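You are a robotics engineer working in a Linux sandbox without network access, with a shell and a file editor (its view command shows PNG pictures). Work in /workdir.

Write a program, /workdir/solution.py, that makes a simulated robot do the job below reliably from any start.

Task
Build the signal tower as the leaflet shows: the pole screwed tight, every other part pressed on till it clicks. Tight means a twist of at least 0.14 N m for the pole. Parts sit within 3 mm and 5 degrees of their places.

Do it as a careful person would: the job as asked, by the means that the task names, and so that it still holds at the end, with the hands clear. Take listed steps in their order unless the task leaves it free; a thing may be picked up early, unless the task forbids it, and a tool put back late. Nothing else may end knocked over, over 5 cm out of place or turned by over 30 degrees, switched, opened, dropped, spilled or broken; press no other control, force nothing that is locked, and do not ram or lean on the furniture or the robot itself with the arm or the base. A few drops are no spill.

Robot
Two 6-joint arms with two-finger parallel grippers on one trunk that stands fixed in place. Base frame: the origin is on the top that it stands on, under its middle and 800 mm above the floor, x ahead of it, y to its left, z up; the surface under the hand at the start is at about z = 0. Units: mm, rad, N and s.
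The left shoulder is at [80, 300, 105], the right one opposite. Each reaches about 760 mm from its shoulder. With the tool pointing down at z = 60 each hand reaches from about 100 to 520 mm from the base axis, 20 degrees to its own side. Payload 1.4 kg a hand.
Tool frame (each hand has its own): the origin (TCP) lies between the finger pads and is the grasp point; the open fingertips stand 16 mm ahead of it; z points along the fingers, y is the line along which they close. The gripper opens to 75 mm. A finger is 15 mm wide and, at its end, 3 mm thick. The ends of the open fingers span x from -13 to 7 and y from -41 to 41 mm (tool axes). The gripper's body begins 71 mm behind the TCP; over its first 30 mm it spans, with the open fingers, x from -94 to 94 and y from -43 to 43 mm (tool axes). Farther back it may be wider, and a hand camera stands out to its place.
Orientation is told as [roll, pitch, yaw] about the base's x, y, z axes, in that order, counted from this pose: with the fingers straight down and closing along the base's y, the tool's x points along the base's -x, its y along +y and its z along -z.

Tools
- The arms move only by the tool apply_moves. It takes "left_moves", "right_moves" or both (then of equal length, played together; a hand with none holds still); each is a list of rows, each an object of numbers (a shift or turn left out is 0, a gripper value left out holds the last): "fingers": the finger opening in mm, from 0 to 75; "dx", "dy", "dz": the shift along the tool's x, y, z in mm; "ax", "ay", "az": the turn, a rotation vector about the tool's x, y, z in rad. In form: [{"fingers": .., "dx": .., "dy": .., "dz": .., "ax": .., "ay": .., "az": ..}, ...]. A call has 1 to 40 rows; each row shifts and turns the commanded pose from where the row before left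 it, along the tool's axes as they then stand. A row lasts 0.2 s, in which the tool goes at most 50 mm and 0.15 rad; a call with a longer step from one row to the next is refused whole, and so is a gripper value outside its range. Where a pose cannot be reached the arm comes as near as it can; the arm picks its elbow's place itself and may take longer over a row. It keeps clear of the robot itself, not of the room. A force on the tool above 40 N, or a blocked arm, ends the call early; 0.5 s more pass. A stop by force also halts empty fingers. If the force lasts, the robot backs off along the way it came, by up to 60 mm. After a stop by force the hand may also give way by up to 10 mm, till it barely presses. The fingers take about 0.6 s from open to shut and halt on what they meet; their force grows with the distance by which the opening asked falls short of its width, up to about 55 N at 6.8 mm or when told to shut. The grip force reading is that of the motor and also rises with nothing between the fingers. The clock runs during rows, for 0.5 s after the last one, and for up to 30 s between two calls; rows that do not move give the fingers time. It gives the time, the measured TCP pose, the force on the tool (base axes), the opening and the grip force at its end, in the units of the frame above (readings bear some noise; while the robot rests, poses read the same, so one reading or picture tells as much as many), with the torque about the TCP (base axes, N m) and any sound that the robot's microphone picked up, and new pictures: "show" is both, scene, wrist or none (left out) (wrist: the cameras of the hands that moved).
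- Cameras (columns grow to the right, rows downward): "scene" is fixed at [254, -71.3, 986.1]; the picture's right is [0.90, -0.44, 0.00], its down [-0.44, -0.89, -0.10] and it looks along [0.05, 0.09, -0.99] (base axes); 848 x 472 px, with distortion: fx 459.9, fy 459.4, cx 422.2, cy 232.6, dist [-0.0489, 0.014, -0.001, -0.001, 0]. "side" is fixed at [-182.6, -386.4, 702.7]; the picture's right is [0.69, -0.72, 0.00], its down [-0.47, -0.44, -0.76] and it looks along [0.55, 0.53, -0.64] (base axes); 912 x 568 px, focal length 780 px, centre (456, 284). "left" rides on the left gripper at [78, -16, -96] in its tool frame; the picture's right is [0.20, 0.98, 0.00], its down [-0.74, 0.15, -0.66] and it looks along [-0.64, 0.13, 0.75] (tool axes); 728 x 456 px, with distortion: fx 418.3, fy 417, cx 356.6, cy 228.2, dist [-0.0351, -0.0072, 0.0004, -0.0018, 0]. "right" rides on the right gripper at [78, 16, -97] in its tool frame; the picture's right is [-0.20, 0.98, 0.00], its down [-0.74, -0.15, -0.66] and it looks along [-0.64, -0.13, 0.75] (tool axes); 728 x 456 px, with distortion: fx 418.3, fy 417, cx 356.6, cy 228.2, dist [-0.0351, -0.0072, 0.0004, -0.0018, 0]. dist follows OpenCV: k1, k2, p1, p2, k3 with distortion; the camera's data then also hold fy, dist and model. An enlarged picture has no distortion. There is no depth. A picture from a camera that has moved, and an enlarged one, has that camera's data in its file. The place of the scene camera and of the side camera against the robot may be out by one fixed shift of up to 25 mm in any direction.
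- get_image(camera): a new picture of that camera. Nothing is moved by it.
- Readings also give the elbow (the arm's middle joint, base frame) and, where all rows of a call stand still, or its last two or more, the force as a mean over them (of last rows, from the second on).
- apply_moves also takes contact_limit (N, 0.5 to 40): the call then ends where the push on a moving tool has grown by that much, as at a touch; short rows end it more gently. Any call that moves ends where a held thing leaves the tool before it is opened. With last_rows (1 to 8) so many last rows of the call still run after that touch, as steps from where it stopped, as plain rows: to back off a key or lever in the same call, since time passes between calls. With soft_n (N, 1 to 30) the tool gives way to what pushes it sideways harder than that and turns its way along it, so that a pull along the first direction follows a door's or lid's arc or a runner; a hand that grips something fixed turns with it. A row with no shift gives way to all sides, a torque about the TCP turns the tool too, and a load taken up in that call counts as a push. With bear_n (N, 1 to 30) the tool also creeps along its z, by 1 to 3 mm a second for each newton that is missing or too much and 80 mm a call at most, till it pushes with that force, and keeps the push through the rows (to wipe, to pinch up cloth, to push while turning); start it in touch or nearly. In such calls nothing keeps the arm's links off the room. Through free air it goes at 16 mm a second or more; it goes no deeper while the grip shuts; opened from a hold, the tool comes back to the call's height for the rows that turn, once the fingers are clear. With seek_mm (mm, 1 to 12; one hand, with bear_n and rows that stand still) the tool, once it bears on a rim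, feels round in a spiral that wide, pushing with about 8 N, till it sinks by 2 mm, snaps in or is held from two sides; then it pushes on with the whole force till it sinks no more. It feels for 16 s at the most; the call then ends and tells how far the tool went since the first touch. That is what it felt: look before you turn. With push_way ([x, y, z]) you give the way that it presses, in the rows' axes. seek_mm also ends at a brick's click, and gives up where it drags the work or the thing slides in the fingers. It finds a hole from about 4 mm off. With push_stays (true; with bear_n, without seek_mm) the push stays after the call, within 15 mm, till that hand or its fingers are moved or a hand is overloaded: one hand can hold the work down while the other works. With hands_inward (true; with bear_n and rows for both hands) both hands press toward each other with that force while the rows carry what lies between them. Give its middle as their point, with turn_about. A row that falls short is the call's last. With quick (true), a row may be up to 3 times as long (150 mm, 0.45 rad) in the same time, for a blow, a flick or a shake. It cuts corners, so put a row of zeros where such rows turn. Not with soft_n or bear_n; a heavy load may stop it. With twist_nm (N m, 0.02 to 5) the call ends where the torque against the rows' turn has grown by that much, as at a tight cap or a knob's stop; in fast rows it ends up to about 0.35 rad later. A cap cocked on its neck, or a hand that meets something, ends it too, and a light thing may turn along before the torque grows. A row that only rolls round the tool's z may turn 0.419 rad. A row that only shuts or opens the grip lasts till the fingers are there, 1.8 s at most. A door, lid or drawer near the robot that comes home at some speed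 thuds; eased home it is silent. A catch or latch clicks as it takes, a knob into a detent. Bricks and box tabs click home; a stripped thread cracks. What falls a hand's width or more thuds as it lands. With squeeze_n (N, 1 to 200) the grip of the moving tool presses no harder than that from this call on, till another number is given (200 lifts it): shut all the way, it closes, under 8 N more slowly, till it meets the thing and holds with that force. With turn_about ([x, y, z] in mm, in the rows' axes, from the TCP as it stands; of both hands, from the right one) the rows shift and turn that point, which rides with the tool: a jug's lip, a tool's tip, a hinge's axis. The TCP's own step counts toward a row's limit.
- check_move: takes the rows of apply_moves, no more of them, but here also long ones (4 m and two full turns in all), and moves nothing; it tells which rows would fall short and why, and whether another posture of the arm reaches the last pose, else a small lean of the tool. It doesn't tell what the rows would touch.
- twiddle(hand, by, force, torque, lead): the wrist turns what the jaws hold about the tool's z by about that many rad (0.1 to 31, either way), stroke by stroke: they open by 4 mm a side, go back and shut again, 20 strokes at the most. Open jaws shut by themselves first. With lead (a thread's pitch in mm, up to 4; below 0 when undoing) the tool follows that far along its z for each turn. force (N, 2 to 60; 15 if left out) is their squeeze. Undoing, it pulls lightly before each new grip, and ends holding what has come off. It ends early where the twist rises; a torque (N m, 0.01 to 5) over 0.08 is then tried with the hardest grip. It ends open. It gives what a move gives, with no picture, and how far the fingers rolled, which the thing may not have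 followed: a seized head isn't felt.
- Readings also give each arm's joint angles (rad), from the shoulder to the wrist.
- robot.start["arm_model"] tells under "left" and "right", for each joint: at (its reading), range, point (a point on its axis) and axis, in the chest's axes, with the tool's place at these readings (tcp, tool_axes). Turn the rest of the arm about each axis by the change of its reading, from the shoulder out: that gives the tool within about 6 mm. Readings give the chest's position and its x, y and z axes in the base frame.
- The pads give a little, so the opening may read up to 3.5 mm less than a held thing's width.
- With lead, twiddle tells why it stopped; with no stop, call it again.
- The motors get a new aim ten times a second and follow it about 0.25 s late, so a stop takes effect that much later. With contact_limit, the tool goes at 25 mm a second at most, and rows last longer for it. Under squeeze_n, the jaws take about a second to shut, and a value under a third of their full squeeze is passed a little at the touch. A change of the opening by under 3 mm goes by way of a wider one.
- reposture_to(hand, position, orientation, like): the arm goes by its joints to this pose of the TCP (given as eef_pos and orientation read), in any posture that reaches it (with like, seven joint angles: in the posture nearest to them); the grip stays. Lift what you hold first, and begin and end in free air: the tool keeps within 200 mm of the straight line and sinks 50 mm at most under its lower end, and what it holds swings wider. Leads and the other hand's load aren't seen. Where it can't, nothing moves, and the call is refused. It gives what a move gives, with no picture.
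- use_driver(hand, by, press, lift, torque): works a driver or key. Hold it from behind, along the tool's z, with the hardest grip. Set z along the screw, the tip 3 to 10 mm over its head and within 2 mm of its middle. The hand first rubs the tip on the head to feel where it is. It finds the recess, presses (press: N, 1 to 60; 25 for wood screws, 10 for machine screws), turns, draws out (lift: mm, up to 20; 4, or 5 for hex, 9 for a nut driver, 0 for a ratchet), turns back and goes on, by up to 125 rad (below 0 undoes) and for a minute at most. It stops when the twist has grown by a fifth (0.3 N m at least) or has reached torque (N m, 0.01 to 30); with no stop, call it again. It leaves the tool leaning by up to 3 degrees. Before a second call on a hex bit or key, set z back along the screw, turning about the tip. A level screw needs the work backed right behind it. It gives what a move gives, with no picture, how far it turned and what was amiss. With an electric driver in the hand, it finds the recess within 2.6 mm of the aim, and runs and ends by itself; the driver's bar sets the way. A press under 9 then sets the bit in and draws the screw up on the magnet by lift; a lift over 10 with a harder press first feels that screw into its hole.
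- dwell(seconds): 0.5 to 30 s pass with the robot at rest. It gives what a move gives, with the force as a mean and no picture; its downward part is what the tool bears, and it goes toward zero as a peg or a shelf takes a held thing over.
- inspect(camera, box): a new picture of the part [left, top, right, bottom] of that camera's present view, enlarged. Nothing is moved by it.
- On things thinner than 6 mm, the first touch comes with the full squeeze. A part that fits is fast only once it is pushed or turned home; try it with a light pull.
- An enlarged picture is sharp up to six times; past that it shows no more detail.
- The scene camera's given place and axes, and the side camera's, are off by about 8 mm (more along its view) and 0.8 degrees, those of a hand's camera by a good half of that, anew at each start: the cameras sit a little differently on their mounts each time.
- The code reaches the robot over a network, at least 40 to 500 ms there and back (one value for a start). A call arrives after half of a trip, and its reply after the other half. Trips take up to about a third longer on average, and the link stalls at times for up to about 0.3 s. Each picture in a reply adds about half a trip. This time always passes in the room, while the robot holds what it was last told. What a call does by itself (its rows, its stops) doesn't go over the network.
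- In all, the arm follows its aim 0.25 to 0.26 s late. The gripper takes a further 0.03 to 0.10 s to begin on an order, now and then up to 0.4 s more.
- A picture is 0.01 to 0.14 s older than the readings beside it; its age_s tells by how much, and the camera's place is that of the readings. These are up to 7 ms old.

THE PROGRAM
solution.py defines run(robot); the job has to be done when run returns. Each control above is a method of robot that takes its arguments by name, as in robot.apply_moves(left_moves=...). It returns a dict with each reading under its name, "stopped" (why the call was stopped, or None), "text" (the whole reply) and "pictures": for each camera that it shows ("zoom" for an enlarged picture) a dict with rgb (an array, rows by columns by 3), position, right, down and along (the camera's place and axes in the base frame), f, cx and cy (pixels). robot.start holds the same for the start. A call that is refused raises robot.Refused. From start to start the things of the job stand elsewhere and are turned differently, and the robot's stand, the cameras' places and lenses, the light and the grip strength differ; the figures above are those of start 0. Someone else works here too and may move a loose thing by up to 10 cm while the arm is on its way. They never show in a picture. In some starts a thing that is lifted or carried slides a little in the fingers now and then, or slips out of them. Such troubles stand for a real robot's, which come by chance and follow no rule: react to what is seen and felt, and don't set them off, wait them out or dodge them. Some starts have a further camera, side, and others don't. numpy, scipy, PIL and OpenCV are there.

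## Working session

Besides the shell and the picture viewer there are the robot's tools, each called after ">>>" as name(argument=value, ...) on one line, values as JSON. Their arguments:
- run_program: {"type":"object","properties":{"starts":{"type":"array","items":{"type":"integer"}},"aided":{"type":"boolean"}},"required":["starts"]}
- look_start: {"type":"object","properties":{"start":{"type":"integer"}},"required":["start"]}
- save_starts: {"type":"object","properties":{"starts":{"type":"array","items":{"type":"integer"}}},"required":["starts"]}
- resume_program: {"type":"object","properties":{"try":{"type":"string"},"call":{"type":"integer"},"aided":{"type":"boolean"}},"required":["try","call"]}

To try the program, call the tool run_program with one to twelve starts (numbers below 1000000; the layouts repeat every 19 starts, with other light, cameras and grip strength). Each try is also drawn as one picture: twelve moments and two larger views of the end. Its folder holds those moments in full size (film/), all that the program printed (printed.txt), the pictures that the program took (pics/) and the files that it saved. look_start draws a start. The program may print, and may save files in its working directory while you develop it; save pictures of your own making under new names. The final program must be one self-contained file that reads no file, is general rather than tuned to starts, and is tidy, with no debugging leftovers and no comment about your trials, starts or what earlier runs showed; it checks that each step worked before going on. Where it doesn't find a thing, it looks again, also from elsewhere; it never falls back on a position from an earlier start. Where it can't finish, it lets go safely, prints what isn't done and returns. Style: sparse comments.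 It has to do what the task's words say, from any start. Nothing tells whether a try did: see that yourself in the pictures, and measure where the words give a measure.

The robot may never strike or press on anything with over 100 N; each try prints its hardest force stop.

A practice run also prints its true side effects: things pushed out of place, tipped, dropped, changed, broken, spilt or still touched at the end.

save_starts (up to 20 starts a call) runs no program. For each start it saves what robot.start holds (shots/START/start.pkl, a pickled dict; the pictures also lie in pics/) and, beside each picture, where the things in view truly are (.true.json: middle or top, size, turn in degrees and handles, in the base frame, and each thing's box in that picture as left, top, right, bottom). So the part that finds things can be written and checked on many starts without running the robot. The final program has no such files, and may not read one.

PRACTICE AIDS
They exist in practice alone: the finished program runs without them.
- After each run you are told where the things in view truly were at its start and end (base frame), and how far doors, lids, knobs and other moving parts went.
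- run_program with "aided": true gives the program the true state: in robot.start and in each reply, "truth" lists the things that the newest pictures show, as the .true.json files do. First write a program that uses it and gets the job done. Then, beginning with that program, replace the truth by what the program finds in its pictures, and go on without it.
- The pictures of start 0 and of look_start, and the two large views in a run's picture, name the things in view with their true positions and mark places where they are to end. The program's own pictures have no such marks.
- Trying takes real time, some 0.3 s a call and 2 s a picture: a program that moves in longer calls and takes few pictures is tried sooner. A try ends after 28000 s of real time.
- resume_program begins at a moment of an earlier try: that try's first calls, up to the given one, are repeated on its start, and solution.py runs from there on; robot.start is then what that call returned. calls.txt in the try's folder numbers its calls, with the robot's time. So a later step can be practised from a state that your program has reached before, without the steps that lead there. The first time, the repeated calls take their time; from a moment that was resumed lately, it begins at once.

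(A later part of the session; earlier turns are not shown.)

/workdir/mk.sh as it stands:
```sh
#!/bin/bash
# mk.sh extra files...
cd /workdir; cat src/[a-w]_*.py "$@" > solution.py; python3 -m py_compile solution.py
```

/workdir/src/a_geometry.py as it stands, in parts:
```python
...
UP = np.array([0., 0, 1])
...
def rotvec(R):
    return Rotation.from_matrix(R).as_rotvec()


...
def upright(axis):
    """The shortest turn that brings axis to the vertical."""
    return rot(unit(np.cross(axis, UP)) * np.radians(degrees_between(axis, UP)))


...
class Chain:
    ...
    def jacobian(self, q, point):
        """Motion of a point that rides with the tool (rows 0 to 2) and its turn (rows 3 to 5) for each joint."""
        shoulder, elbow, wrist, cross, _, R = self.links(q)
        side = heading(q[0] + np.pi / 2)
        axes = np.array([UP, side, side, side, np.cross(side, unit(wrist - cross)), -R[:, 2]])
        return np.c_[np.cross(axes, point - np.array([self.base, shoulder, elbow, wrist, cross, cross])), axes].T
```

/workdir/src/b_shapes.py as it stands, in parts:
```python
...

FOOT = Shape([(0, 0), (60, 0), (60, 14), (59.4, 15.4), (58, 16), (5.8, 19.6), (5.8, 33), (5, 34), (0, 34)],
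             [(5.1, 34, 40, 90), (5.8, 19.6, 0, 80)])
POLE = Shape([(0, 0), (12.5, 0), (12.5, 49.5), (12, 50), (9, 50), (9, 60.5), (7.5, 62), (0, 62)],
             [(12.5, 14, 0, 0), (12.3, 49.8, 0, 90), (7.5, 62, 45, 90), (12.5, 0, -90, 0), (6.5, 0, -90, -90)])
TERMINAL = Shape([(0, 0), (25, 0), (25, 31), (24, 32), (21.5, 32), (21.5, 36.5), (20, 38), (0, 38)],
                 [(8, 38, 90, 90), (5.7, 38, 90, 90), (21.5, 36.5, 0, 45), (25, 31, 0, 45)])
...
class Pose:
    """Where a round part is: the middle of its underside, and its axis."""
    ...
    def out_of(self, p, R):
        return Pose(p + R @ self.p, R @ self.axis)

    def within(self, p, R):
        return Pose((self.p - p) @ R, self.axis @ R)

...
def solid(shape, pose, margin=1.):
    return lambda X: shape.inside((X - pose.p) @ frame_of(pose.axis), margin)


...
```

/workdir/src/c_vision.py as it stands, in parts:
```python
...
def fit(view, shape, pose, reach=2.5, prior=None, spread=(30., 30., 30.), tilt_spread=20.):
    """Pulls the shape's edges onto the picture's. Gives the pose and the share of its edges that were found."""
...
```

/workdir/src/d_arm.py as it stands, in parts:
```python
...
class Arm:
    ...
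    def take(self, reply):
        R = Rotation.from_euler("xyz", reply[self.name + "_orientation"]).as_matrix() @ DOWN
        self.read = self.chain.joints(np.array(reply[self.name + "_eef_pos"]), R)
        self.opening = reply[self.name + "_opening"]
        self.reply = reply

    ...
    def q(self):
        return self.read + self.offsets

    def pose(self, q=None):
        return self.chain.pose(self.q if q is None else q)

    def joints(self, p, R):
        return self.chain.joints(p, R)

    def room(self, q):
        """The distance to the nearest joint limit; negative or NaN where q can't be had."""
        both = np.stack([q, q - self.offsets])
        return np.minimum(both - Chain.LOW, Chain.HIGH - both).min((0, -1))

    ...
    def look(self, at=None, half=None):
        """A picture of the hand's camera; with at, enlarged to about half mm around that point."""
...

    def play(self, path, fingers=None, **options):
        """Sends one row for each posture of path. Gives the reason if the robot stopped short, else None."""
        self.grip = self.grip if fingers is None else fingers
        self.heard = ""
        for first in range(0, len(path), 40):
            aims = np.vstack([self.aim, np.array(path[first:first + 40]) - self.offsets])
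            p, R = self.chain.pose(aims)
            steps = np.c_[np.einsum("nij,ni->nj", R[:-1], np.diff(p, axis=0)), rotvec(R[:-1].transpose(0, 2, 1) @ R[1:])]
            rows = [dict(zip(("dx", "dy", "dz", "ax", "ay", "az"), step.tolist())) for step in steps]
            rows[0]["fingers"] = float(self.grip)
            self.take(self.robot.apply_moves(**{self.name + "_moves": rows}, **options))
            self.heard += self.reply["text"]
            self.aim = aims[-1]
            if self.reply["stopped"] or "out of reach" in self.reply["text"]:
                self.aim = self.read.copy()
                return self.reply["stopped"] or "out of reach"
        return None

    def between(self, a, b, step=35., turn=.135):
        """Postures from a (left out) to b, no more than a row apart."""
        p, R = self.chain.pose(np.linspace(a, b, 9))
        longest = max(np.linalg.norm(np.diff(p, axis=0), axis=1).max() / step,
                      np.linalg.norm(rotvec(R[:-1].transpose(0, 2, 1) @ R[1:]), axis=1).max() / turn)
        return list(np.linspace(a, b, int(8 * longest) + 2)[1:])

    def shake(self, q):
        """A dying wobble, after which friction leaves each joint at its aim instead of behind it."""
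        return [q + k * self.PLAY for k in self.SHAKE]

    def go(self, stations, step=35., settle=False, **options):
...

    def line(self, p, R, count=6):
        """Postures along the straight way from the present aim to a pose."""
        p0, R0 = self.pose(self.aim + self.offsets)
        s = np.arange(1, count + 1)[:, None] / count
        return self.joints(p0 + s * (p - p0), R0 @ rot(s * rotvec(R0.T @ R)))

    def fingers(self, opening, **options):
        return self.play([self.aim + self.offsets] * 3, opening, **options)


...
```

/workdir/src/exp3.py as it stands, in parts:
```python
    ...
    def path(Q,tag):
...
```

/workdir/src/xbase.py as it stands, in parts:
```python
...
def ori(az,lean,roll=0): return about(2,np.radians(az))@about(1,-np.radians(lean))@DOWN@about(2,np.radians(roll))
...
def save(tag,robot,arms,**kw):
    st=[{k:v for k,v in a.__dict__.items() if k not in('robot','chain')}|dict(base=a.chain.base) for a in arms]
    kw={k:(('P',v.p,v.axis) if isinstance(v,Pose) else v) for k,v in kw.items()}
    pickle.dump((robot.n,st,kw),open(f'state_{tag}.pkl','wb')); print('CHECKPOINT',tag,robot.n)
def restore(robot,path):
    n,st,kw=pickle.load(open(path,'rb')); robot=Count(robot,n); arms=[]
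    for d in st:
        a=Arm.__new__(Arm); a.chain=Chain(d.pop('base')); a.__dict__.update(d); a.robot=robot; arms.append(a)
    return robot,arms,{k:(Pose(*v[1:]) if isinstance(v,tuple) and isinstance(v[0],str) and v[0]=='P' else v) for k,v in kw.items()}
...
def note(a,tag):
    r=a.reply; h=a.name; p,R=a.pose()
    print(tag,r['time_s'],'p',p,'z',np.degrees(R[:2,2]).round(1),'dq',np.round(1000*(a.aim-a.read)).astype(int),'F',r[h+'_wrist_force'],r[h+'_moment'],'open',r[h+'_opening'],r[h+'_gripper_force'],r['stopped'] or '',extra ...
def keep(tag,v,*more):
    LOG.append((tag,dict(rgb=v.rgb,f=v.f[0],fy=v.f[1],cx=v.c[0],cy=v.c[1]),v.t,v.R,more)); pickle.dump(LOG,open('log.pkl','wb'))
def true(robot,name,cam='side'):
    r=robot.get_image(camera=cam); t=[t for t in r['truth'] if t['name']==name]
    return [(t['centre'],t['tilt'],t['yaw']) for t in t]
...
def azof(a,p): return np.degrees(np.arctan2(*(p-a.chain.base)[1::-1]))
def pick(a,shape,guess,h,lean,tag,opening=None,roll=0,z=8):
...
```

View /workdir/v/a.png

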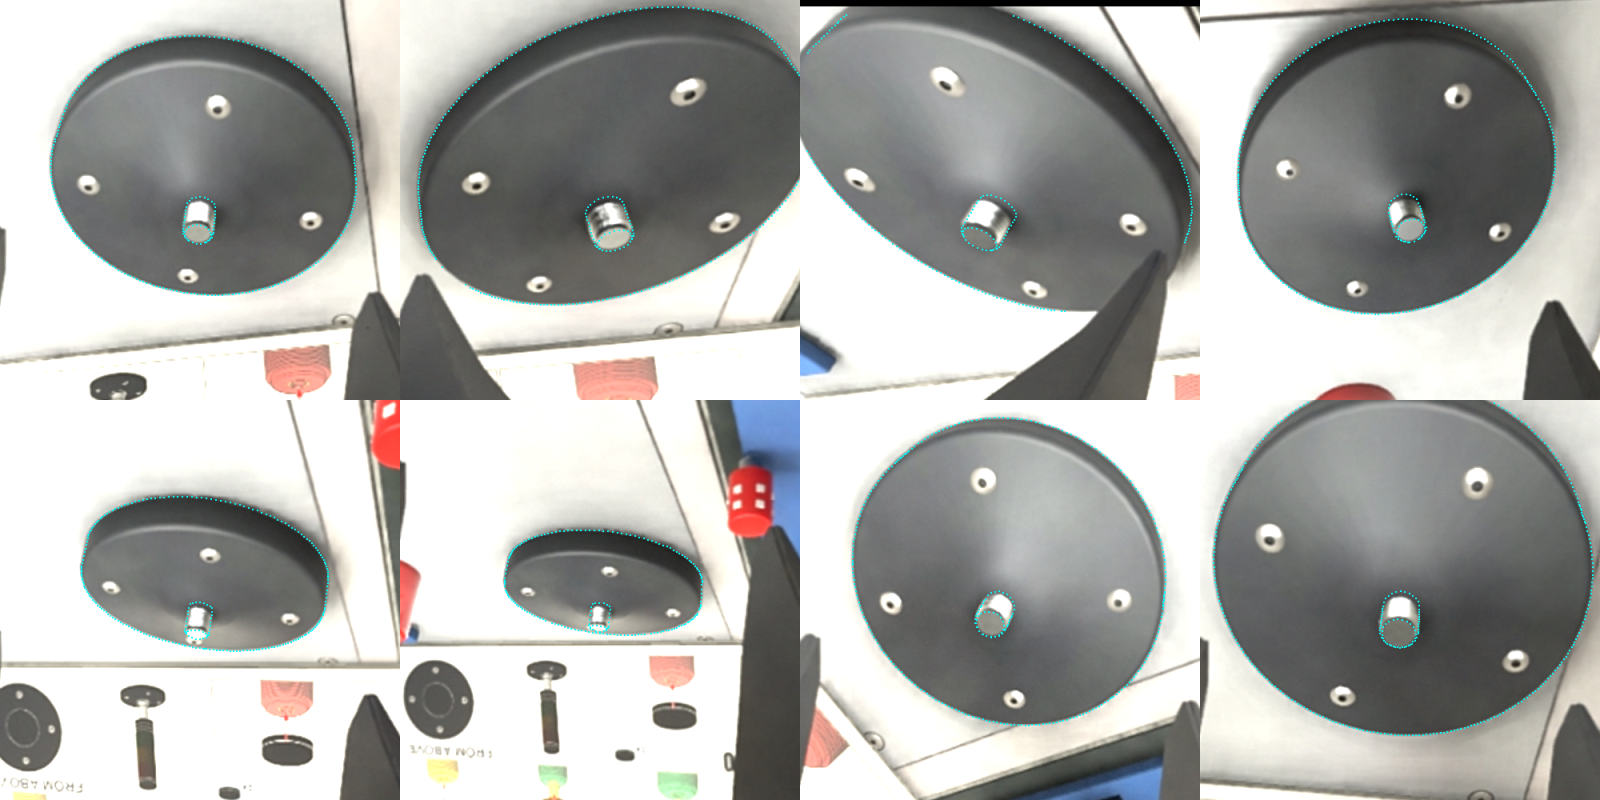

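```bash
cd /workdir && cat >> src/xbase.py <<'E'
K=np.array([80,80,80,10,10,10.])
def loaded(a,q,point,F,M=(0,0,0)):
    J=a.chain.jacobian(q,point); return q+(J[:3].T@F/1000+J[3:].T@np.array(M,float))/K
def wrench(a,point):
    J=a.chain.jacobian(a.q,point); J[:3]/=1000; return np.linalg.solve(J.T,K*(a.aim-a.read))
def yaws(robot):
    r=robot.get_image(camera='scene'); return [(t['name'],t['centre'],t['yaw'],t['tilt']) for t in r['truth'] if t['name'] in('pole','tower foot')]
E
cat > src/x6.py <<'E'
def run(robot):
    robot,(a,),kw=restore(robot,'/workdir/runs/007_start0/state_on.pkl'); foot,H,T=kw['foot'],kw['H'],kw['T']; arms=[a]
    az=azof(a,foot); axis=H.out_of(*a.pose()).p
    def post(roll,z): return a.joints(np.array([axis[0],axis[1],z]),ori(az,0,roll))
    def stroke(r0,r1,F,dz):
        z=a.pose()[0][2]; n=int(abs(r1-r0)/7.5)+1
        qs=[post(r0+(r1-r0)*k/n,z-dz*k/n) for k in range(1,n+1)]
        stop=a.play([loaded(a,q,a.chain.pose(q)[0],-F*UP) for q in qs+qs[-1:]]); note(a,f'roll{r1}'); print('    w',wrench(a,a.pose()[0]),'roll',np.degrees(a.q[5]))
    print(yaws(robot))
    stroke(0,105,4,.5); print(yaws(robot))
    for k in range(6):
        z=a.pose()[0][2]; a.aim=a.read.copy(); a.fingers(40)
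        a.play([post(r,60) for r in np.linspace(np.degrees(a.q[5]),-105,29)[1:]]+a.shake(post(-105,60))); note(a,'back')
        a.fingers(0,squeeze_n=40); a.fingers(0)
        if k<3: stroke(-105,105,4,1.); print(yaws(robot))
        else:
            if k==3: save('near',robot,arms,foot=foot,T=T,H=H,axis=axis)
            for r in range(-105,105,30): stroke(r,r+30,4,.14); print(yaws(robot))
        if k==4: break
    save('end',robot,arms,foot=foot,T=T,H=H,axis=axis)
E
./mk.sh src/xbase.py src/x6.py
```

```text
(no output)
```

>>> resume_program(try="007_start0", call=34, aided=true)

```text
start 0: the program crashed; ended at 74 s after 5 calls; force stops 0; side effects: none; picture: runs/008_start0/film.png
truly, at the start (base frame, mm): tower foot middle [422.0, 96.0, 17.0], turned 156.0 degrees; pole middle [354.0, 350.0, 31.0], turned 30.0 degrees; terminal unit middle [384.0, 261.0, 31.0], turned 152.0 degrees; green plug-in lamp middle [511.0, 297.0, 16.0], turned -23.0 degrees; green lens middle [264.0, -108.0, 36.0], turned -26.0 degrees; yellow plug-in lamp middle [208.0, 257.0, 16.0], turned 136.0 degrees; yellow lens middle [288.0, -199.0, 36.0], turned 37.0 degrees; red plug-in lamp middle [300.0, 199.0, 28.0], turned -123.0 degrees; red lens middle [400.0, -50.0, 24.0], turned 45.0 degrees; top cover middle [252.0, 327.0, 21.0], turned -19.0 degrees; clear spacer middle [390.0, -295.0, 16.0], turned -90.0 degrees; clear spacer middle [390.0, -295.0, 9.0], turned -90.0 degrees; white diode module middle [390.0, -351.0, 25.0], turned -90.0 degrees; resistor module middle [363.0, -323.0, 10.0], turned 0.0 degrees; lamp board middle [360.0, 266.0, 12.0], turned -90.0 degrees; power lead middle [355.0, -250.0, 10.0]
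truly, at the end (base frame, mm): tower foot middle [422.0, 96.0, 17.0], turned 156.0 degrees; pole middle [422.0, 96.0, 59.0], turned -114.0 degrees; terminal unit middle [384.0, 261.0, 31.0], turned 152.0 degrees; green plug-in lamp middle [511.0, 297.0, 16.0], turned -23.0 degrees; green lens middle [264.0, -108.0, 36.0], turned -26.0 degrees; yellow plug-in lamp middle [208.0, 257.0, 16.0], turned 136.0 degrees; yellow lens middle [288.0, -199.0, 36.0], turned 37.0 degrees; red plug-in lamp middle [300.0, 199.0, 28.0], turned -123.0 degrees; red lens middle [400.0, -50.0, 24.0], turned 45.0 degrees; top cover middle [252.0, 327.0, 21.0], turned -19.0 degrees; clear spacer middle [390.0, -295.0, 16.0], turned -90.0 degrees; clear spacer middle [390.0, -295.0, 9.0], turned -90.0 degrees; white diode module middle [390.0, -351.0, 25.0], turned -90.0 degrees; resistor module middle [363.0, -323.0, 10.0], turned 0.0 degrees; power lead middle [355.0, -250.0, 10.0]; two-stud link middle [465.0, -290.0, 8.0], turned -34.0 degrees
[('tower foot', [422.0, 96.0, 17.0], 156.0, 0), ('pole', [422.0, 96.0, 59.0], -10.0, 0)]
roll105 71.9 p [419.1   90.11  58.08] z [-0.1  0.1] dq [  5  17  12   4 -17 -24] F [-1.7, -0.9, 3.7] [-0.21, -0.58, 0.05] open 23.6 55.2  
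    w [ 0.5   1.55 -3.72 -0.28  0.07 -0.27] roll -97.65822254617109
[('tower foot', [422.0, 96.0, 17.0], 156.0, 0), ('pole', [422.0, 96.0, 59.0], -114.0, 0)]
Traceback (most recent call last):
  File "solution.py", line 572, in run
    a.play([post(r,60) for r in np.linspace(np.degrees(a.q[5]),-105,29)[1:]]+a.shake(post(-105,60))); note(a,'back')
    ~~~~~~^^^^^^^^^^^^^^^^^^^^^^^^^^^^^^^^^^^^^^^^^^^^^^^^^^^^^^^^^^^^^^^^^^^^^^^^^^^^^^^^^^^^^^^^^^
  File "solution.py", line 432, in play
    self.take(self.robot.apply_moves(**{self.name + "_moves": rows}, **options))
              ~~~~~~~~~~~~~~~~~~~~~~^^^^^^^^^^^^^^^^^^^^^^^^^^^^^^^^^^^^^^^^^^^
  File "solution.py", line 501, in f
    s.n+=1; return getattr(s.r,k)(**kw)
                   ~~~~~~~~~~~~~~^^^^^^
Refused: row 1 steps farther than a row can; nothing moved
```

```bash
cd /workdir; cat $(ls -d runs/* | tail -1)/printed.txt
```

```text
[('tower foot', [422.0, 96.0, 17.0], 156.0, 0), ('pole', [422.0, 96.0, 59.0], -10.0, 0)]
roll105 71.9 p [419.1   90.11  58.08] z [-0.1  0.1] dq [  5  17  12   4 -17 -24] F [-1.7, -0.9, 3.7] [-0.21, -0.58, 0.05] open 23.6 55.2  
    w [ 0.5   1.55 -3.72 -0.28  0.07 -0.27] roll -97.65822254617109
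[('tower foot', [422.0, 96.0, 17.0], 156.0, 0), ('pole', [422.0, 96.0, 59.0], -114.0, 0)]
Traceback (most recent call last):
  File "solution.py", line 572, in run
    a.play([post(r,60) for r in np.linspace(np.degrees(a.q[5]),-105,29)[1:]]+a.shake(post(-105,60))); note(a,'back')
    ~~~~~~^^^^^^^^^^^^^^^^^^^^^^^^^^^^^^^^^^^^^^^^^^^^^^^^^^^^^^^^^^^^^^^^^^^^^^^^^^^^^^^^^^^^^^^^^^
  File "solution.py", line 432, in play
    self.take(self.robot.apply_moves(**{self.name + "_moves": rows}, **options))
              ~~~~~~~~~~~~~~~~~~~~~~^^^^^^^^^^^^^^^^^^^^^^^^^^^^^^^^^^^^^^^^^^^
  File "solution.py", line 501, in f
    s.n+=1; return getattr(s.r,k)(**kw)
                   ~~~~~~~~~~~~~~^^^^^^
Refused: row 1 steps farther than a row can; nothing moved
```

```bash
cd /workdir && sed -i 's/np.linspace(np.degrees(a.q\[5\]),-105,29)/np.linspace(-np.degrees(a.q[5]),-105,29)/' src/x6.py && ./mk.sh src/xbase.py src/x6.py
```

```text
(no output)
```

>>> resume_program(try="007_start0", call=34, aided=true)

```text
start 0: the program crashed; ended at 74 s after 5 calls; force stops 0; side effects: none; picture: runs/009_start0/film.png
truly, at the start (base frame, mm): tower foot middle [422.0, 96.0, 17.0], turned 156.0 degrees; pole middle [354.0, 350.0, 31.0], turned 30.0 degrees; terminal unit middle [384.0, 261.0, 31.0], turned 152.0 degrees; green plug-in lamp middle [511.0, 297.0, 16.0], turned -23.0 degrees; green lens middle [264.0, -108.0, 36.0], turned -26.0 degrees; yellow plug-in lamp middle [208.0, 257.0, 16.0], turned 136.0 degrees; yellow lens middle [288.0, -199.0, 36.0], turned 37.0 degrees; red plug-in lamp middle [300.0, 199.0, 28.0], turned -123.0 degrees; red lens middle [400.0, -50.0, 24.0], turned 45.0 degrees; top cover middle [252.0, 327.0, 21.0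], turned -19.0 degrees; clear spacer middle [390.0, -295.0, 16.0], turned -90.0 degrees; clear spacer middle [390.0, -295.0, 9.0], turned -90.0 degrees; white diode module middle [390.0, -351.0, 25.0], turned -90.0 degrees; resistor module middle [363.0, -323.0, 10.0], turned 0.0 degrees; lamp board middle [360.0, 266.0, 12.0], turned -90.0 degrees; power lead middle [355.0, -250.0, 10.0]
truly, at the end (base frame, mm): tower foot middle [422.0, 96.0, 17.0], turned 156.0 degrees; pole middle [422.0, 96.0, 59.0], turned -114.0 degrees; terminal unit middle [384.0, 261.0, 31.0], turned 152.0 degrees; green plug-in lamp middle [511.0, 297.0, 16.0], turned -23.0 degrees; green lens middle [264.0, -108.0, 36.0], turned -26.0 degrees; yellow plug-in lamp middle [208.0, 257.0, 16.0], turned 136.0 degrees; yellow lens middle [288.0, -199.0, 36.0], turned 37.0 degrees; red plug-in lamp middle [300.0, 199.0, 28.0], turned -123.0 degrees; red lens middle [400.0, -50.0, 24.0], turned 45.0 degrees; top cover middle [252.0, 327.0, 21.0], turned -19.0 degrees; clear spacer middle [390.0, -295.0, 16.0], turned -90.0 degrees; clear spacer middle [390.0, -295.0, 9.0], turned -90.0 degrees; white diode module middle [390.0, -351.0, 25.0], turned -90.0 degrees; resistor module middle [363.0, -323.0, 10.0], turned 0.0 degrees; power lead middle [355.0, -250.0, 10.0]; two-stud link middle [465.0, -290.0, 8.0], turned -34.0 degrees
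[('tower foot', [422.0, 96.0, 17.0], 156.0, 0), ('pole', [422.0, 96.0, 59.0], -10.0, 0)]
roll105 72.0 p [419.01  89.9   58.2 ] z [-0.4  0.1] dq [  5  11  22  -5 -16 -32] F [-0.9, 0.7, 4.4] [-0.42, -0.5, 0.04] open 23.7 54.8  
    w [-5.38  6.12 -6.39 -1.32 -1.5  -0.67] roll -97.18810601795776
[('tower foot', [422.0, 96.0, 17.0], 156.0, 0), ('pole', [422.0, 96.0, 59.0], -114.0, 0)]
Traceback (most recent call last):
  File "solution.py", line 572, in run
    a.play([post(r,60) for r in np.linspace(-np.degrees(a.q[5]),-105,29)[1:]]+a.shake(post(-105,60))); note(a,'back')
    ~~~~~~^^^^^^^^^^^^^^^^^^^^^^^^^^^^^^^^^^^^^^^^^^^^^^^^^^^^^^^^^^^^^^^^^^^^^^^^^^^^^^^^^^^^^^^^^^^
  File "solution.py", line 432, in play
    self.take(self.robot.apply_moves(**{self.name + "_moves": rows}, **options))
              ~~~~~~~~~~~~~~~~~~~~~~^^^^^^^^^^^^^^^^^^^^^^^^^^^^^^^^^^^^^^^^^^^
  File "solution.py", line 501, in f
    s.n+=1; return getattr(s.r,k)(**kw)
                   ~~~~~~~~~~~~~~^^^^^^
Refused: row 1 steps farther than a row can; nothing moved
```

```bash
cd /workdir; cat $(ls -d runs/* | tail -1)/printed.txt
```

```text
[('tower foot', [422.0, 96.0, 17.0], 156.0, 0), ('pole', [422.0, 96.0, 59.0], -10.0, 0)]
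roll105 72.0 p [419.01  89.9   58.2 ] z [-0.4  0.1] dq [  5  11  22  -5 -16 -32] F [-0.9, 0.7, 4.4] [-0.42, -0.5, 0.04] open 23.7 54.8  
    w [-5.38  6.12 -6.39 -1.32 -1.5  -0.67] roll -97.18810601795776
[('tower foot', [422.0, 96.0, 17.0], 156.0, 0), ('pole', [422.0, 96.0, 59.0], -114.0, 0)]
Traceback (most recent call last):
  File "solution.py", line 572, in run
    a.play([post(r,60) for r in np.linspace(-np.degrees(a.q[5]),-105,29)[1:]]+a.shake(post(-105,60))); note(a,'back')
    ~~~~~~^^^^^^^^^^^^^^^^^^^^^^^^^^^^^^^^^^^^^^^^^^^^^^^^^^^^^^^^^^^^^^^^^^^^^^^^^^^^^^^^^^^^^^^^^^^
  File "solution.py", line 432, in play
    self.take(self.robot.apply_moves(**{self.name + "_moves": rows}, **options))
              ~~~~~~~~~~~~~~~~~~~~~~^^^^^^^^^^^^^^^^^^^^^^^^^^^^^^^^^^^^^^^^^^^
  File "solution.py", line 501, in f
    s.n+=1; return getattr(s.r,k)(**kw)
                   ~~~~~~~~~~~~~~^^^^^^
Refused: row 1 steps farther than a row can; nothing moved
```

```bash
cd /workdir && python3 - <<'E'
s=open('src/d_arm.py').read()
old=s[s.index('    def play('):s.index('    def between(')]
new='''    def play(self, stations, fingers=None, step=40., **options):
        """Moves through postures, with one row for each that is near. Gives the reason if the robot stopped short."""
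        self.grip = self.grip if fingers is None else fingers
        self.heard, path = "", [self.aim + self.offsets]
        for q in stations:
            path += self.between(path[-1], q, step)
        for first in range(1, len(path), 40):
            aims = np.array(path[first - 1:first + 40]) - self.offsets
            p, R = self.chain.pose(aims)
            steps = np.c_[np.einsum("nij,ni->nj", R[:-1], np.diff(p, axis=0)), rotvec(R[:-1].transpose(0, 2, 1) @ R[1:])]
            rows = [dict(zip(("dx", "dy", "dz", "ax", "ay", "az"), step.tolist())) for step in steps]
            rows[0]["fingers"] = float(self.grip)
            self.take(self.robot.apply_moves(**{self.name + "_moves": rows}, **options))
            self.heard += self.reply["text"]
            self.aim = aims[-1]
            if self.reply["stopped"] or "out of reach" in self.reply["text"]:
                self.aim = self.read.copy()
                return self.reply["stopped"] or "out of reach"
        return None

'''
s=s.replace(old,new)
old=s[s.index('    def go('):s.index('    def line(')]
new='''    def go(self, stations, settle=False, **options):
        stop = self.play([*stations, *(self.shake(stations[-1]) if settle else []), stations[-1]], **options)
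        if settle and not stop:
            self.aim += .7 * (self.read - self.aim)
        return stop

'''
s=s.replace(old,new).replace("step=35., turn=.135","step=40., turn=.14")
open('src/d_arm.py','w').write(s)
s=open('src/x6.py').read()
s=s.replace("z=a.pose()[0][2]; a.aim=a.read.copy(); a.fingers(40)","a.play([a.q]); a.fingers(40)").replace("np.linspace(-np.degrees(a.q[5]),-105,29)[1:]","np.linspace(105,-105,29)[1:]").replace("post(r,60)","post(r,57)").replace("post(-105,60)","post(-105,57)")
open('src/x6.py','w').write(s)
E
./mk.sh src/xbase.py src/x6.py
```

```text
(no output)
```

>>> resume_program(try="007_start0", call=34, aided=true)

```text
start 0: the program ran to its end; ended at 187 s after 62 calls; force stops 0; side effects: tw pole is still touched; picture: runs/010_start0/film.png
truly, at the start (base frame, mm): tower foot middle [422.0, 96.0, 17.0], turned 156.0 degrees; pole middle [354.0, 350.0, 31.0], turned 30.0 degrees; terminal unit middle [384.0, 261.0, 31.0], turned 152.0 degrees; green plug-in lamp middle [511.0, 297.0, 16.0], turned -23.0 degrees; green lens middle [264.0, -108.0, 36.0], turned -26.0 degrees; yellow plug-in lamp middle [208.0, 257.0, 16.0], turned 136.0 degrees; yellow lens middle [288.0, -199.0, 36.0], turned 37.0 degrees; red plug-in lamp middle [300.0, 199.0, 28.0], turned -123.0 degrees; red lens middle [400.0, -50.0, 24.0], turned 45.0 degrees; top cover middle [252.0, 327.0, 21.0], turned -19.0 degrees; clear spacer middle [390.0, -295.0, 16.0], turned -90.0 degrees; clear spacer middle [390.0, -295.0, 9.0], turned -90.0 degrees; white diode module middle [390.0, -351.0, 25.0], turned -90.0 degrees; resistor module middle [363.0, -323.0, 10.0], turned 0.0 degrees; lamp board middle [360.0, 266.0, 12.0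], turned -90.0 degrees; power lead middle [355.0, -250.0, 10.0]
truly, at the end (base frame, mm): tower foot middle [422.0, 96.0, 17.0], turned 156.0 degrees; pole middle [422.0, 96.0, 54.0], turned -10.0 degrees; terminal unit middle [384.0, 261.0, 31.0], turned 152.0 degrees; green plug-in lamp middle [511.0, 297.0, 16.0], turned -23.0 degrees; green lens middle [264.0, -108.0, 36.0], turned -26.0 degrees; yellow plug-in lamp middle [208.0, 257.0, 16.0], turned 136.0 degrees; yellow lens middle [288.0, -199.0, 36.0], turned 37.0 degrees; red plug-in lamp middle [300.0, 199.0, 28.0], turned -123.0 degrees; red lens middle [400.0, -50.0, 24.0], turned 45.0 degrees; top cover middle [252.0, 327.0, 21.0], turned -19.0 degrees; clear spacer middle [390.0, -295.0, 16.0], turned -90.0 degrees; white diode module middle [390.0, -351.0, 25.0], turned -90.0 degrees; clear spacer middle [390.0, -295.0, 9.0], turned -90.0 degrees; resistor module middle [363.0, -323.0, 10.0], turned 0.0 degrees; power lead middle [355.0, -250.0, 10.0]; two-stud link middle [465.0, -290.0, 8.0], turned -34.0 degrees
8 p [420.06  91.34  52.6 ] z [-0.3  0.3] dq [  2  11  26 -10 -19 -27] F [1.4, -1.2, 5.0] [0.01, 0.02, 0.05] open 24.0 32.9  
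    w [-7.66  6.88 -7.37 -1.56 -2.07 -0.72] roll -97.4736165232954
[('tower foot', [422.0, 96.0, 17.0], 156.0, 0), ('pole', [422.0, 96.0, 55.0], 131.0, 0)]
back 170.2 p [420.91  89.56  54.66] z [-0.4 -0.1] dq [ 2 -9  3  0  4 -5] F [1.3, -0.1, 0.4] [0.04, -0.02, 0.01] open 40.1 0.0  
roll-75 175.0 p [418.03  91.16  53.52] z [-0.3  0. ] dq [  1  28  -6  -2  18 -19] F [-2.4, 1.6, 3.1] [0.09, -0.05, 0.04] open 24.3 32.2  
    w [12.53 -4.91  0.63  1.4   2.87 -0.74] roll 70.41580568769956
[('tower foot', [422.0, 96.0, 17.0], 156.0, 0), ('pole', [422.0, 96.0, 55.0], 102.0, 0)]
roll-45 177.1 p [418.05  90.92  53.72] z [-0.8 -0.1] dq [ -1  20   9 -24  19 -15] F [-3.1, 1.3, 2.2] [-0.1, -0.19, 0.03] open 23.9 31.7  
    w [ 1.19 -0.3  -3.81  0.11  0.16 -0.18] roll 41.91569277786013
[('tower foot', [422.0, 96.0, 17.0], 156.0, 0), ('pole', [422.0, 96.0, 55.0], 72.0, 0)]
roll-15 179.1 p [418.36  91.42  53.83] z [-0.6  0. ] dq [ -2  21   7 -25   9 -19] F [-1.0, -0.9, 3.4] [-0.02, -0.1, 0.03] open 23.9 32.1  
    w [ 2.6  -1.26 -3.2   0.31  0.5  -0.22] roll 14.663319766980333
[('tower foot', [422.0, 96.0, 17.0], 156.0, 0), ('pole', [422.0, 96.0, 54.0], 43.0, 0)]
roll15 181.1 p [418.69  91.23  54.01] z [-0.8  0.2] dq [ -1  11  25 -36  -1 -26] F [0.2, -0.1, 3.1] [0.03, -0.18, 0.08] open 23.9 32.0  
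    w [-13.47   8.58  -9.64  -1.93  -3.21  -0.38] roll -12.06142721490823
[('tower foot', [422.0, 96.0, 17.0], 156.0, 0), ('pole', [422.0, 96.0, 54.0], 13.0, 0)]
roll45 183.0 p [419.48  90.53  53.79] z [-0.4  0. ] dq [ -2   9  28 -26  -8 -49] F [0.6, -2.2, 6.4] [0.03, 0.0, 0.28] open 23.9 32.1  
    w [-13.53   9.9   -9.65  -2.14  -3.3   -0.91] roll -38.209224769110826
[('tower foot', [422.0, 96.0, 17.0], 156.0, 0), ('pole', [422.0, 96.0, 54.0], -10.0, 0)]
roll75 185.0 p [419.57  90.05  52.82] z [-0.7 -0.4] dq [ -3   4  35 -20  -4 -58] F [0.1, -1.9, 5.1] [0.02, -0.2, 0.34] open 24.1 31.8  
    w [-15.82  12.1  -10.4   -2.58  -4.04  -1.3 ] roll -66.02268778111835
[('tower foot', [422.0, 96.0, 17.0], 156.0, 0), ('pole', [422.0, 96.0, 54.0], -10.0, 0)]
roll105 186.9 p [419.25  90.19  51.87] z [-0.6 -0.5] dq [  0   9  29  -6  -4 -60] F [0.7, -0.5, 4.3] [-0.06, -0.1, 0.36] open 24.0 31.6  
    w [-9.16  8.35 -7.84 -1.75 -2.5  -1.1 ] roll -95.6047651294098
[('tower foot', [422.0, 96.0, 17.0], 156.0, 0), ('pole', [422.0, 96.0, 54.0], -10.0, 0)]
CHECKPOINT end 96
```

```bash
cd /workdir; cat $(ls -d runs/* | tail -1)/printed.txt
```

```text
[('tower foot', [422.0, 96.0, 17.0], 156.0, 0), ('pole', [422.0, 96.0, 59.0], -10.0, 0)]
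roll105 72.0 p [419.21  89.8   58.4 ] z [-0.4  0.2] dq [  5   9  27  -8 -16 -35] F [-0.8, 0.7, 4.3] [-0.42, -0.49, 0.04] open 23.7 54.8  
    w [-8.02  8.15 -7.62 -1.78 -2.2  -0.84] roll -97.01457904458174
[('tower foot', [422.0, 96.0, 17.0], 156.0, 0), ('pole', [422.0, 96.0, 59.0], -114.0, 1)]
back 82.6 p [420.3   91.25  54.54] z [-0.3  0.1] dq [ 0 -5 -2  1  0  1] F [0.1, -0.5, 0.1] [-0.02, -0.01, 0.01] open 39.9 0.0  
roll105 92.3 p [419.77  90.63  53.22] z [-0.6  0.2] dq [  2  10  28 -13 -14 -16] F [1.3, -0.8, 5.7] [-0.14, -0.08, 0.02] open 24.3 32.5  
    w [-8.98  7.43 -7.9  -1.68 -2.43 -0.66] roll -98.11443804387383
[('tower foot', [422.0, 96.0, 17.0], 156.0, 0), ('pole', [422.0, 96.0, 58.0], 37.0, 0)]
back 102.7 p [419.2   91.34  54.54] z [-0.5  0.2] dq [ 1 -4 -3 -2  1 -2] F [-1.2, 0.4, -0.5] [0.01, 0.01, -0.02] open 39.9 0.0  
roll105 112.4 p [419.26  90.52  53.03] z [-0.7  0.2] dq [  2   7  31 -15 -13 -27] F [-0.6, -0.1, 4.7] [-0.23, -0.31, 0.03] open 24.2 32.4  
    w [-10.44   9.04  -8.53  -2.02  -2.84  -0.86] roll -97.44166851697855
[('tower foot', [422.0, 96.0, 17.0], 156.0, 0), ('pole', [422.0, 96.0, 57.0], -171.0, 0)]
back 122.8 p [421.4   90.06  54.03] z [-0.3  0.2] dq [  3 -11   5  -1  -1  -6] F [0.1, 0.7, -0.2] [0.01, -0.02, 0.0] open 40.1 0.2  
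roll105 132.5 p [419.46  90.24  52.41] z [-0.5  0.2] dq [  4  10  27 -11 -16 -22] F [-0.1, -0.9, 4.9] [-0.05, -0.14, 0.02] open 23.9 31.6  
    w [-8.03  7.44 -7.55 -1.66 -2.19 -0.69] roll -97.7712458164288
[('tower foot', [422.0, 96.0, 17.0], 156.0, 0), ('pole', [422.0, 96.0, 56.0], -19.0, 0)]
back 142.9 p [420.1   90.16  54.24] z [-0.4  0.1] dq [ 3 -8  1 -1  1 -4] F [0.0, -0.5, -0.4] [-0.04, 0.0, 0.01] open 39.8 0.0  
CHECKPOINT near 63
roll-75 147.8 p [418.42  91.46  53.31] z [-0.3  0.1] dq [  1  28  -6  -2  16 -20] F [-2.5, -0.6, 0.9] [0.13, 0.11, 0.01] open 23.8 32.6  
    w [12.19 -4.79  0.44  1.35  2.81 -0.74] roll 70.50973977057964
[('tower foot', [422.0, 96.0, 17.0], 156.0, 0), ('pole', [422.0, 96.0, 56.0], -48.0, 0)]
roll-45 149.8 p [418.33  90.93  53.41] z [-0.5 -0.2] dq [ -1  26   0 -14  18 -17] F [-1.2, -0.7, 3.0] [0.23, 0.12, 0.02] open 23.8 33.0  
    w [ 9.22 -4.18 -0.78  1.11  2.03 -0.48] roll 42.02540511725883
[('tower foot', [422.0, 96.0, 17.0], 156.0, 0), ('pole', [422.0, 96.0, 56.0], -78.0, 0)]
roll-15 151.8 p [418.55  91.22  53.32] z [-0.5 -0. ] dq [ -1  22   5 -22   9 -16] F [-2.7, 0.7, 1.5] [-0.08, -0.14, 0.08] open 23.8 32.0  
    w [ 4.52 -2.24 -2.39  0.55  0.95 -0.21] roll 14.475717245337986
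[('tower foot', [422.0, 96.0, 17.0], 156.0, 0), ('pole', [422.0, 96.0, 56.0], -108.0, 0)]
roll15 153.7 p [419.08  90.74  53.51] z [-0.7  0.2] dq [  0  11  26 -35   0 -20] F [-0.7, -0.5, 3.5] [0.04, -0.14, 0.03] open 23.8 32.1  
    w [-13.78   8.84  -9.74  -1.98  -3.28  -0.33] roll -12.4066796952926
[('tower foot', [422.0, 96.0, 17.0], 156.0, 0), ('pole', [422.0, 96.0, 55.0], -138.0, 0)]
roll45 155.7 p [419.46  90.67  53.44] z [-0.5  0.4] dq [  1   8  30 -31 -12 -24] F [0.7, -1.0, 5.1] [0.05, -0.08, 0.05] open 23.8 32.0  
    w [-14.77  10.95 -10.23  -2.41  -3.62  -0.73] roll -39.65926486932183
[('tower foot', [422.0, 96.0, 17.0], 156.0, 0), ('pole', [422.0, 96.0, 55.0], -168.0, 0)]
roll75 157.6 p [419.65  90.73  52.83] z [-0.4  0.5] dq [  2   7  30 -22 -19 -27] F [-0.2, -0.5, 5.0] [-0.01, -0.26, 0.04] open 23.8 32.3  
    w [-12.31  10.23  -9.11  -2.27  -3.15  -0.9 ] roll -67.80287891769233
[('tower foot', [422.0, 96.0, 17.0], 156.0, 0), ('pole', [422.0, 96.0, 55.0], 162.0, 0)]
roll105 159.8 p [420.06  91.34  52.6 ] z [-0.3  0.3] dq [  2  11  26 -10 -19 -27] F [1.4, -1.2, 5.0] [0.01, 0.02, 0.05] open 24.0 32.9  
    w [-7.66  6.88 -7.37 -1.56 -2.07 -0.72] roll -97.4736165232954
[('tower foot', [422.0, 96.0, 17.0], 156.0, 0), ('pole', [422.0, 96.0, 55.0], 131.0, 0)]
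back 170.2 p [420.91  89.56  54.66] z [-0.4 -0.1] dq [ 2 -9  3  0  4 -5] F [1.3, -0.1, 0.4] [0.04, -0.02, 0.01] open 40.1 0.0  
roll-75 175.0 p [418.03  91.16  53.52] z [-0.3  0. ] dq [  1  28  -6  -2  18 -19] F [-2.4, 1.6, 3.1] [0.09, -0.05, 0.04] open 24.3 32.2  
    w [12.53 -4.91  0.63  1.4   2.87 -0.74] roll 70.41580568769956
[('tower foot', [422.0, 96.0, 17.0], 156.0, 0), ('pole', [422.0, 96.0, 55.0], 102.0, 0)]
roll-45 177.1 p [418.05  90.92  53.72] z [-0.8 -0.1] dq [ -1  20   9 -24  19 -15] F [-3.1, 1.3, 2.2] [-0.1, -0.19, 0.03] open 23.9 31.7  
    w [ 1.19 -0.3  -3.81  0.11  0.16 -0.18] roll 41.91569277786013
[('tower foot', [422.0, 96.0, 17.0], 156.0, 0), ('pole', [422.0, 96.0, 55.0], 72.0, 0)]
roll-15 179.1 p [418.36  91.42  53.83] z [-0.6  0. ] dq [ -2  21   7 -25   9 -19] F [-1.0, -0.9, 3.4] [-0.02, -0.1, 0.03] open 23.9 32.1  
    w [ 2.6  -1.26 -3.2   0.31  0.5  -0.22] roll 14.663319766980333
[('tower foot', [422.0, 96.0, 17.0], 156.0, 0), ('pole', [422.0, 96.0, 54.0], 43.0, 0)]
roll15 181.1 p [418.69  91.23  54.01] z [-0.8  0.2] dq [ -1  11  25 -36  -1 -26] F [0.2, -0.1, 3.1] [0.03, -0.18, 0.08] open 23.9 32.0  
    w [-13.47   8.58  -9.64  -1.93  -3.21  -0.38] roll -12.06142721490823
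[('tower foot', [422.0, 96.0, 17.0], 156.0, 0), ('pole', [422.0, 96.0, 54.0], 13.0, 0)]
roll45 183.0 p [419.48  90.53  53.79] z [-0.4  0. ] dq [ -2   9  28 -26  -8 -49] F [0.6, -2.2, 6.4] [0.03, 0.0, 0.28] open 23.9 32.1  
    w [-13.53   9.9   -9.65  -2.14  -3.3   -0.91] roll -38.209224769110826
[('tower foot', [422.0, 96.0, 17.0], 156.0, 0), ('pole', [422.0, 96.0, 54.0], -10.0, 0)]
roll75 185.0 p [419.57  90.05  52.82] z [-0.7 -0.4] dq [ -3   4  35 -20  -4 -58] F [0.1, -1.9, 5.1] [0.02, -0.2, 0.34] open 24.1 31.8  
    w [-15.82  12.1  -10.4   -2.58  -4.04  -1.3 ] roll -66.02268778111835
[('tower foot', [422.0, 96.0, 17.0], 156.0, 0), ('pole', [422.0, 96.0, 54.0], -10.0, 0)]
roll105 186.9 p [419.25  90.19  51.87] z [-0.6 -0.5] dq [  0   9  29  -6  -4 -60] F [0.7, -0.5, 4.3] [-0.06, -0.1, 0.36] open 24.0 31.6  
    w [-9.16  8.35 -7.84 -1.75 -2.5  -1.1 ] roll -95.6047651294098
[('tower foot', [422.0, 96.0, 17.0], 156.0, 0), ('pole', [422.0, 96.0, 54.0], -10.0, 0)]
CHECKPOINT end 96
```

```bash
cd /workdir && tail -3 runs/010_start0/calls.txt
python3 - <<'E'
s=open('/workdir/src/b_shapes.py').read()
s=s.replace("(5.8, 19.6), (5.8, 33)","(5.8, 22), (5.8, 33)").replace("(5.8, 19.6, 0, 80)","(5.8, 22, 0, 80)")
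open('/workdir/src/b_shapes.py','w').write(s)
E
cat >> src/xbase.py <<'E'
def put(a,shape,H,seat,below,belowpose,lean,tag,entry=13,forces=(3,6,10,14,18,22,26,30),off=(0,0,0)):
    # tool turned so that the part is upright
    R=ori(azof(a,seat),lean); R=upright(R@H.axis)@R
    def at(z): return a.joints(seat+z*UP-R@H.p,R)
    p0=a.pose()[0]; hi=max(seat[2]+70,130)
    a.go([a.joints(np.array([p0[0],p0[1],hi]),ori(azof(a,p0),max(lean,25))),a.joints(np.array([seat[0],seat[1],hi]),ori(azof(a,seat),max(lean,25))),at(entry+12)],settle=True); note(a,'over'); print('  room',a.room(a.q))
    v=a.look(seat+10*UP,55); keep(tag+'over',v,a.pose(),a.opening)
    P,sc=fit(v,shape,H.out_of(*a.pose()),spread=(3,3,3),tilt_spread=4); print('  held',P.within(*a.pose()).p-H.p,P.tilt,sc)
    v.blockers.append(solid(shape,P)); B,sc=fit(v,below,belowpose,spread=(3,3,1),tilt_spread=.5); print('  below',B.p-belowpose.p,sc)
    seat=seat+(B.p-belowpose.p)*[1,1,0]*(sc>.6)+off
    def where(t): note(a,t); P=H.out_of(*a.pose()); print('      bottom',P.p-seat,np.degrees(P.axis[:2]))
    a.go([at(entry+3)],settle=True); where('hover')
    for z in np.arange(entry-2,-1,-4): a.go([at(z)]); where(f'z{z}')
    for F in forces:
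        q=at(0); a.go([loaded(a,q,seat,-F*UP)],step=12); where(f'F{F}')
        if 'click' in a.heard: break
    a.go([at(0)],step=12); where('eased')
    a.go([loaded(a,at(0),seat,3*UP)],step=12); where('pull')
    a.go([at(0)],step=12)
    a.fingers(min(75,2*shape.radius+20)); p,R=a.pose(); a.go(a.line(p-45*R[:,2]+25*UP,R),settle=True); keep(tag+'done',a.look(seat+10*UP,60),a.pose(),a.opening)
    print(tag,true(a.robot,tag))
def base(T,name,shape): return Pose(np.array(T[name]['centre'])-shape.height/2*UP,UP)
E
cat > src/x7.py <<'E'
def run(robot):
    robot,(a,),kw=restore(robot,'/workdir/runs/010_start0/state_end.pkl'); foot,T=kw['foot'],kw['T']; arms=[a]
    a.play([a.q]); a.fingers(60); p,R=a.pose(); a.go(a.line(p+60*UP,R)); a.go([a.joints(p+100*UP,ori(azof(a,p),20))])
    pole=Pose(foot+23*UP,UP)
    H=pick(a,TERMINAL,base(T,'terminal unit',TERMINAL),17,20,'terminal',z=6); save('term_held',robot,arms,foot=foot,T=T,H=H)
    put(a,TERMINAL,H,foot+73*UP,POLE,pole,20,'terminal unit'); save('term',robot,arms,foot=foot,T=T)
E
./mk.sh src/xbase.py src/x7.py
```

```text
94 185.1 s get_image
95 186.9 s apply_moves
96 187.0 s get_image
```

>>> resume_program(try="010_start0", call=96, aided=true)

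```text
start 0: the program ran to its end; ended at 241 s after 33 calls; force stops 0; side effects: none; picture: runs/011_start0/film.png
truly, at the start (base frame, mm): tower foot middle [422.0, 96.0, 17.0], turned 156.0 degrees; pole middle [354.0, 350.0, 31.0], turned 30.0 degrees; terminal unit middle [384.0, 261.0, 31.0], turned 152.0 degrees; green plug-in lamp middle [511.0, 297.0, 16.0], turned -23.0 degrees; green lens middle [264.0, -108.0, 36.0], turned -26.0 degrees; yellow plug-in lamp middle [208.0, 257.0, 16.0], turned 136.0 degrees; yellow lens middle [288.0, -199.0, 36.0], turned 37.0 degrees; red plug-in lamp middle [300.0, 199.0, 28.0], turned -123.0 degrees; red lens middle [400.0, -50.0, 24.0], turned 45.0 degrees; top cover middle [252.0, 327.0, 21.0], turned -19.0 degrees; clear spacer middle [390.0, -295.0, 16.0], turned -90.0 degrees; clear spacer middle [390.0, -295.0, 9.0], turned -90.0 degrees; white diode module middle [390.0, -351.0, 25.0], turned -90.0 degrees; resistor module middle [363.0, -323.0, 10.0], turned 0.0 degrees; lamp board middle [360.0, 266.0, 12.0], turned -90.0 degrees; power lead middle [355.0, -250.0, 10.0]
truly, at the end (base frame, mm): tower foot middle [422.0, 96.0, 17.0], turned 156.0 degrees; pole middle [422.0, 96.0, 54.0], turned -10.0 degrees; terminal unit middle [422.0, 96.0, 92.0], turned 128.0 degrees; green plug-in lamp middle [511.0, 297.0, 16.0], turned -23.0 degrees; green lens middle [264.0, -108.0, 36.0], turned -26.0 degrees; yellow plug-in lamp middle [208.0, 257.0, 16.0], turned 136.0 degrees; yellow lens middle [288.0, -199.0, 36.0], turned 37.0 degrees; red plug-in lamp middle [300.0, 199.0, 28.0], turned -123.0 degrees; red lens middle [400.0, -50.0, 24.0], turned 45.0 degrees; top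 cover middle [252.0, 327.0, 21.0], turned -19.0 degrees; clear spacer middle [390.0, -295.0, 16.0], turned -90.0 degrees; white diode module middle [390.0, -351.0, 25.0], turned -90.0 degrees; clear spacer middle [390.0, -295.0, 9.0], turned -90.0 degrees; resistor module middle [363.0, -323.0, 10.0], turned 0.0 degrees; power lead middle [355.0, -250.0, 10.0]; two-stud link middle [465.0, -290.0, 8.0], turned -34.0 degrees
-1.6] [0.01, 0.01, -0.01] open 48.9 55.1  
      bottom [ 0.22 -0.27 14.49] [-0.03 -0.12]
z11 219.0 p [417.16  93.54 109.57] z [ 18.5 -10.1] dq [  0  -1  11 -10  -3  -2] F [1.2, -0.9, -0.3] [-0.02, 0.02, 0.01] open 48.9 55.0  
      bottom [ 0.31  0.14 13.29] [-0.03 -0.12]
z7 220.0 p [417.53  93.66 106.07] z [ 18.5 -10.1] dq [  0  -2  14 -12  -3  -1] F [1.7, -0.3, 0.1] [0.02, 0.02, 0.02] open 48.9 55.1  
      bottom [0.68 0.26 9.79] [-0.03 -0.12]
z3 221.0 p [417.28  93.09 102.08] z [ 18.5 -10.1] dq [  1  -2  14 -12  -3  -1] F [0.5, -0.9, 0.4] [0.0, 0.05, 0.0] open 48.9 55.2  
      bottom [ 0.43 -0.32  5.79] [-0.03 -0.12]
F3 222.2 p [416.92  93.62  96.28] z [ 18.5 -10.1] dq [ 1 14 12 15 -4 -2] F [1.7, -0.6, 1.9] [0.02, 0.04, 0.0] open 48.9 55.1  
      bottom [ 0.07  0.22 -0.01] [-0.03 -0.12]
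F6 223.2 p [416.51  93.82  95.49] z [ 18.4 -10.1] dq [ 0 29 21 31 -3 -2] F [1.2, -0.2, 3.8] [-0.03, -0.02, 0.0] open 48.9 54.5  
      bottom [-0.39  0.43 -0.81] [ 0.09 -0.13]
F10 224.4 p [416.6   93.43  94.39] z [ 18.3 -10. ] dq [ 1 46 37 52 -4 -2] F [2.0, -0.7, 8.1] [-0.03, 0.36, 0.04] open 48.9 55.0  ['heard: snap']
      bottom [-0.34  0.06 -1.91] [ 0.19 -0.19]
F14 225.6 p [415.99  93.23  93.61] z [ 18.1 -10. ] dq [ 1 64 51 72 -3 -2] F [1.2, -1.0, 13.1] [-0.08, 0.25, 0.01] open 48.9 55.2  
      bottom [-1.03 -0.14 -2.71] [ 0.39 -0.19]
F18 226.9 p [414.68  93.24  92.81] z [17.8 -9.9] dq [ 3 83 66 88 -4 -1] F [1.1, 0.0, 15.9] [-0.19, 0.3, -0.03] open 48.9 55.4  
      bottom [-2.46 -0.07 -3.53] [ 0.69 -0.37]
F22 228.1 p [414.48  93.63  92.13] z [17.6 -9.9] dq [  2 101  81 107  -3  -2] F [1.4, 0.4, 19.0] [-0.26, 0.23, 0.04] open 49.0 55.2  
      bottom [-2.75  0.33 -4.23] [ 0.89 -0.36]
F26 229.3 p [412.75  94.43  89.88] z [16.9 -9.9] dq [ -1 117  94 122   3  -1] F [0.1, 0.1, 22.2] [-0.24, 0.14, 0.07] open 49.0 54.9  
      bottom [-4.77  1.12 -6.52] [ 1.63 -0.36]
F30 230.5 p [412.43  94.74  86.21] z [16.4 -9.7] dq [ -2 128 109 142   4  -2] F [2.2, -0.1, 27.0] [-0.18, 0.25, 0.07] open 48.6 54.9  
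      bottom [ -5.32   1.52 -10.22] [ 2.17 -0.56]
eased 233.3 p [417.12  92.62  95.84] z [ 18.2 -10.5] dq [-2 -3  3  0  7 -6] F [1.4, 0.5, -0.7] [-0.33, 0.37, 0.05] open 49.1 55.2  
      bottom [ 0.14 -0.99 -0.46] [0.3  0.43]
pull 234.5 p [417.52  92.52  96.23] z [ 18.3 -10.5] dq [ -2 -19  -6 -16   6  -7] F [1.9, -0.2, -5.6] [-0.1, 0.15, 0.06] open 49.1 54.4  
      bottom [ 0.58 -1.06 -0.06] [0.2  0.36]
terminal unit [([422.0, 96.0, 92.0], 0, 128.0)]
CHECKPOINT term 129
```

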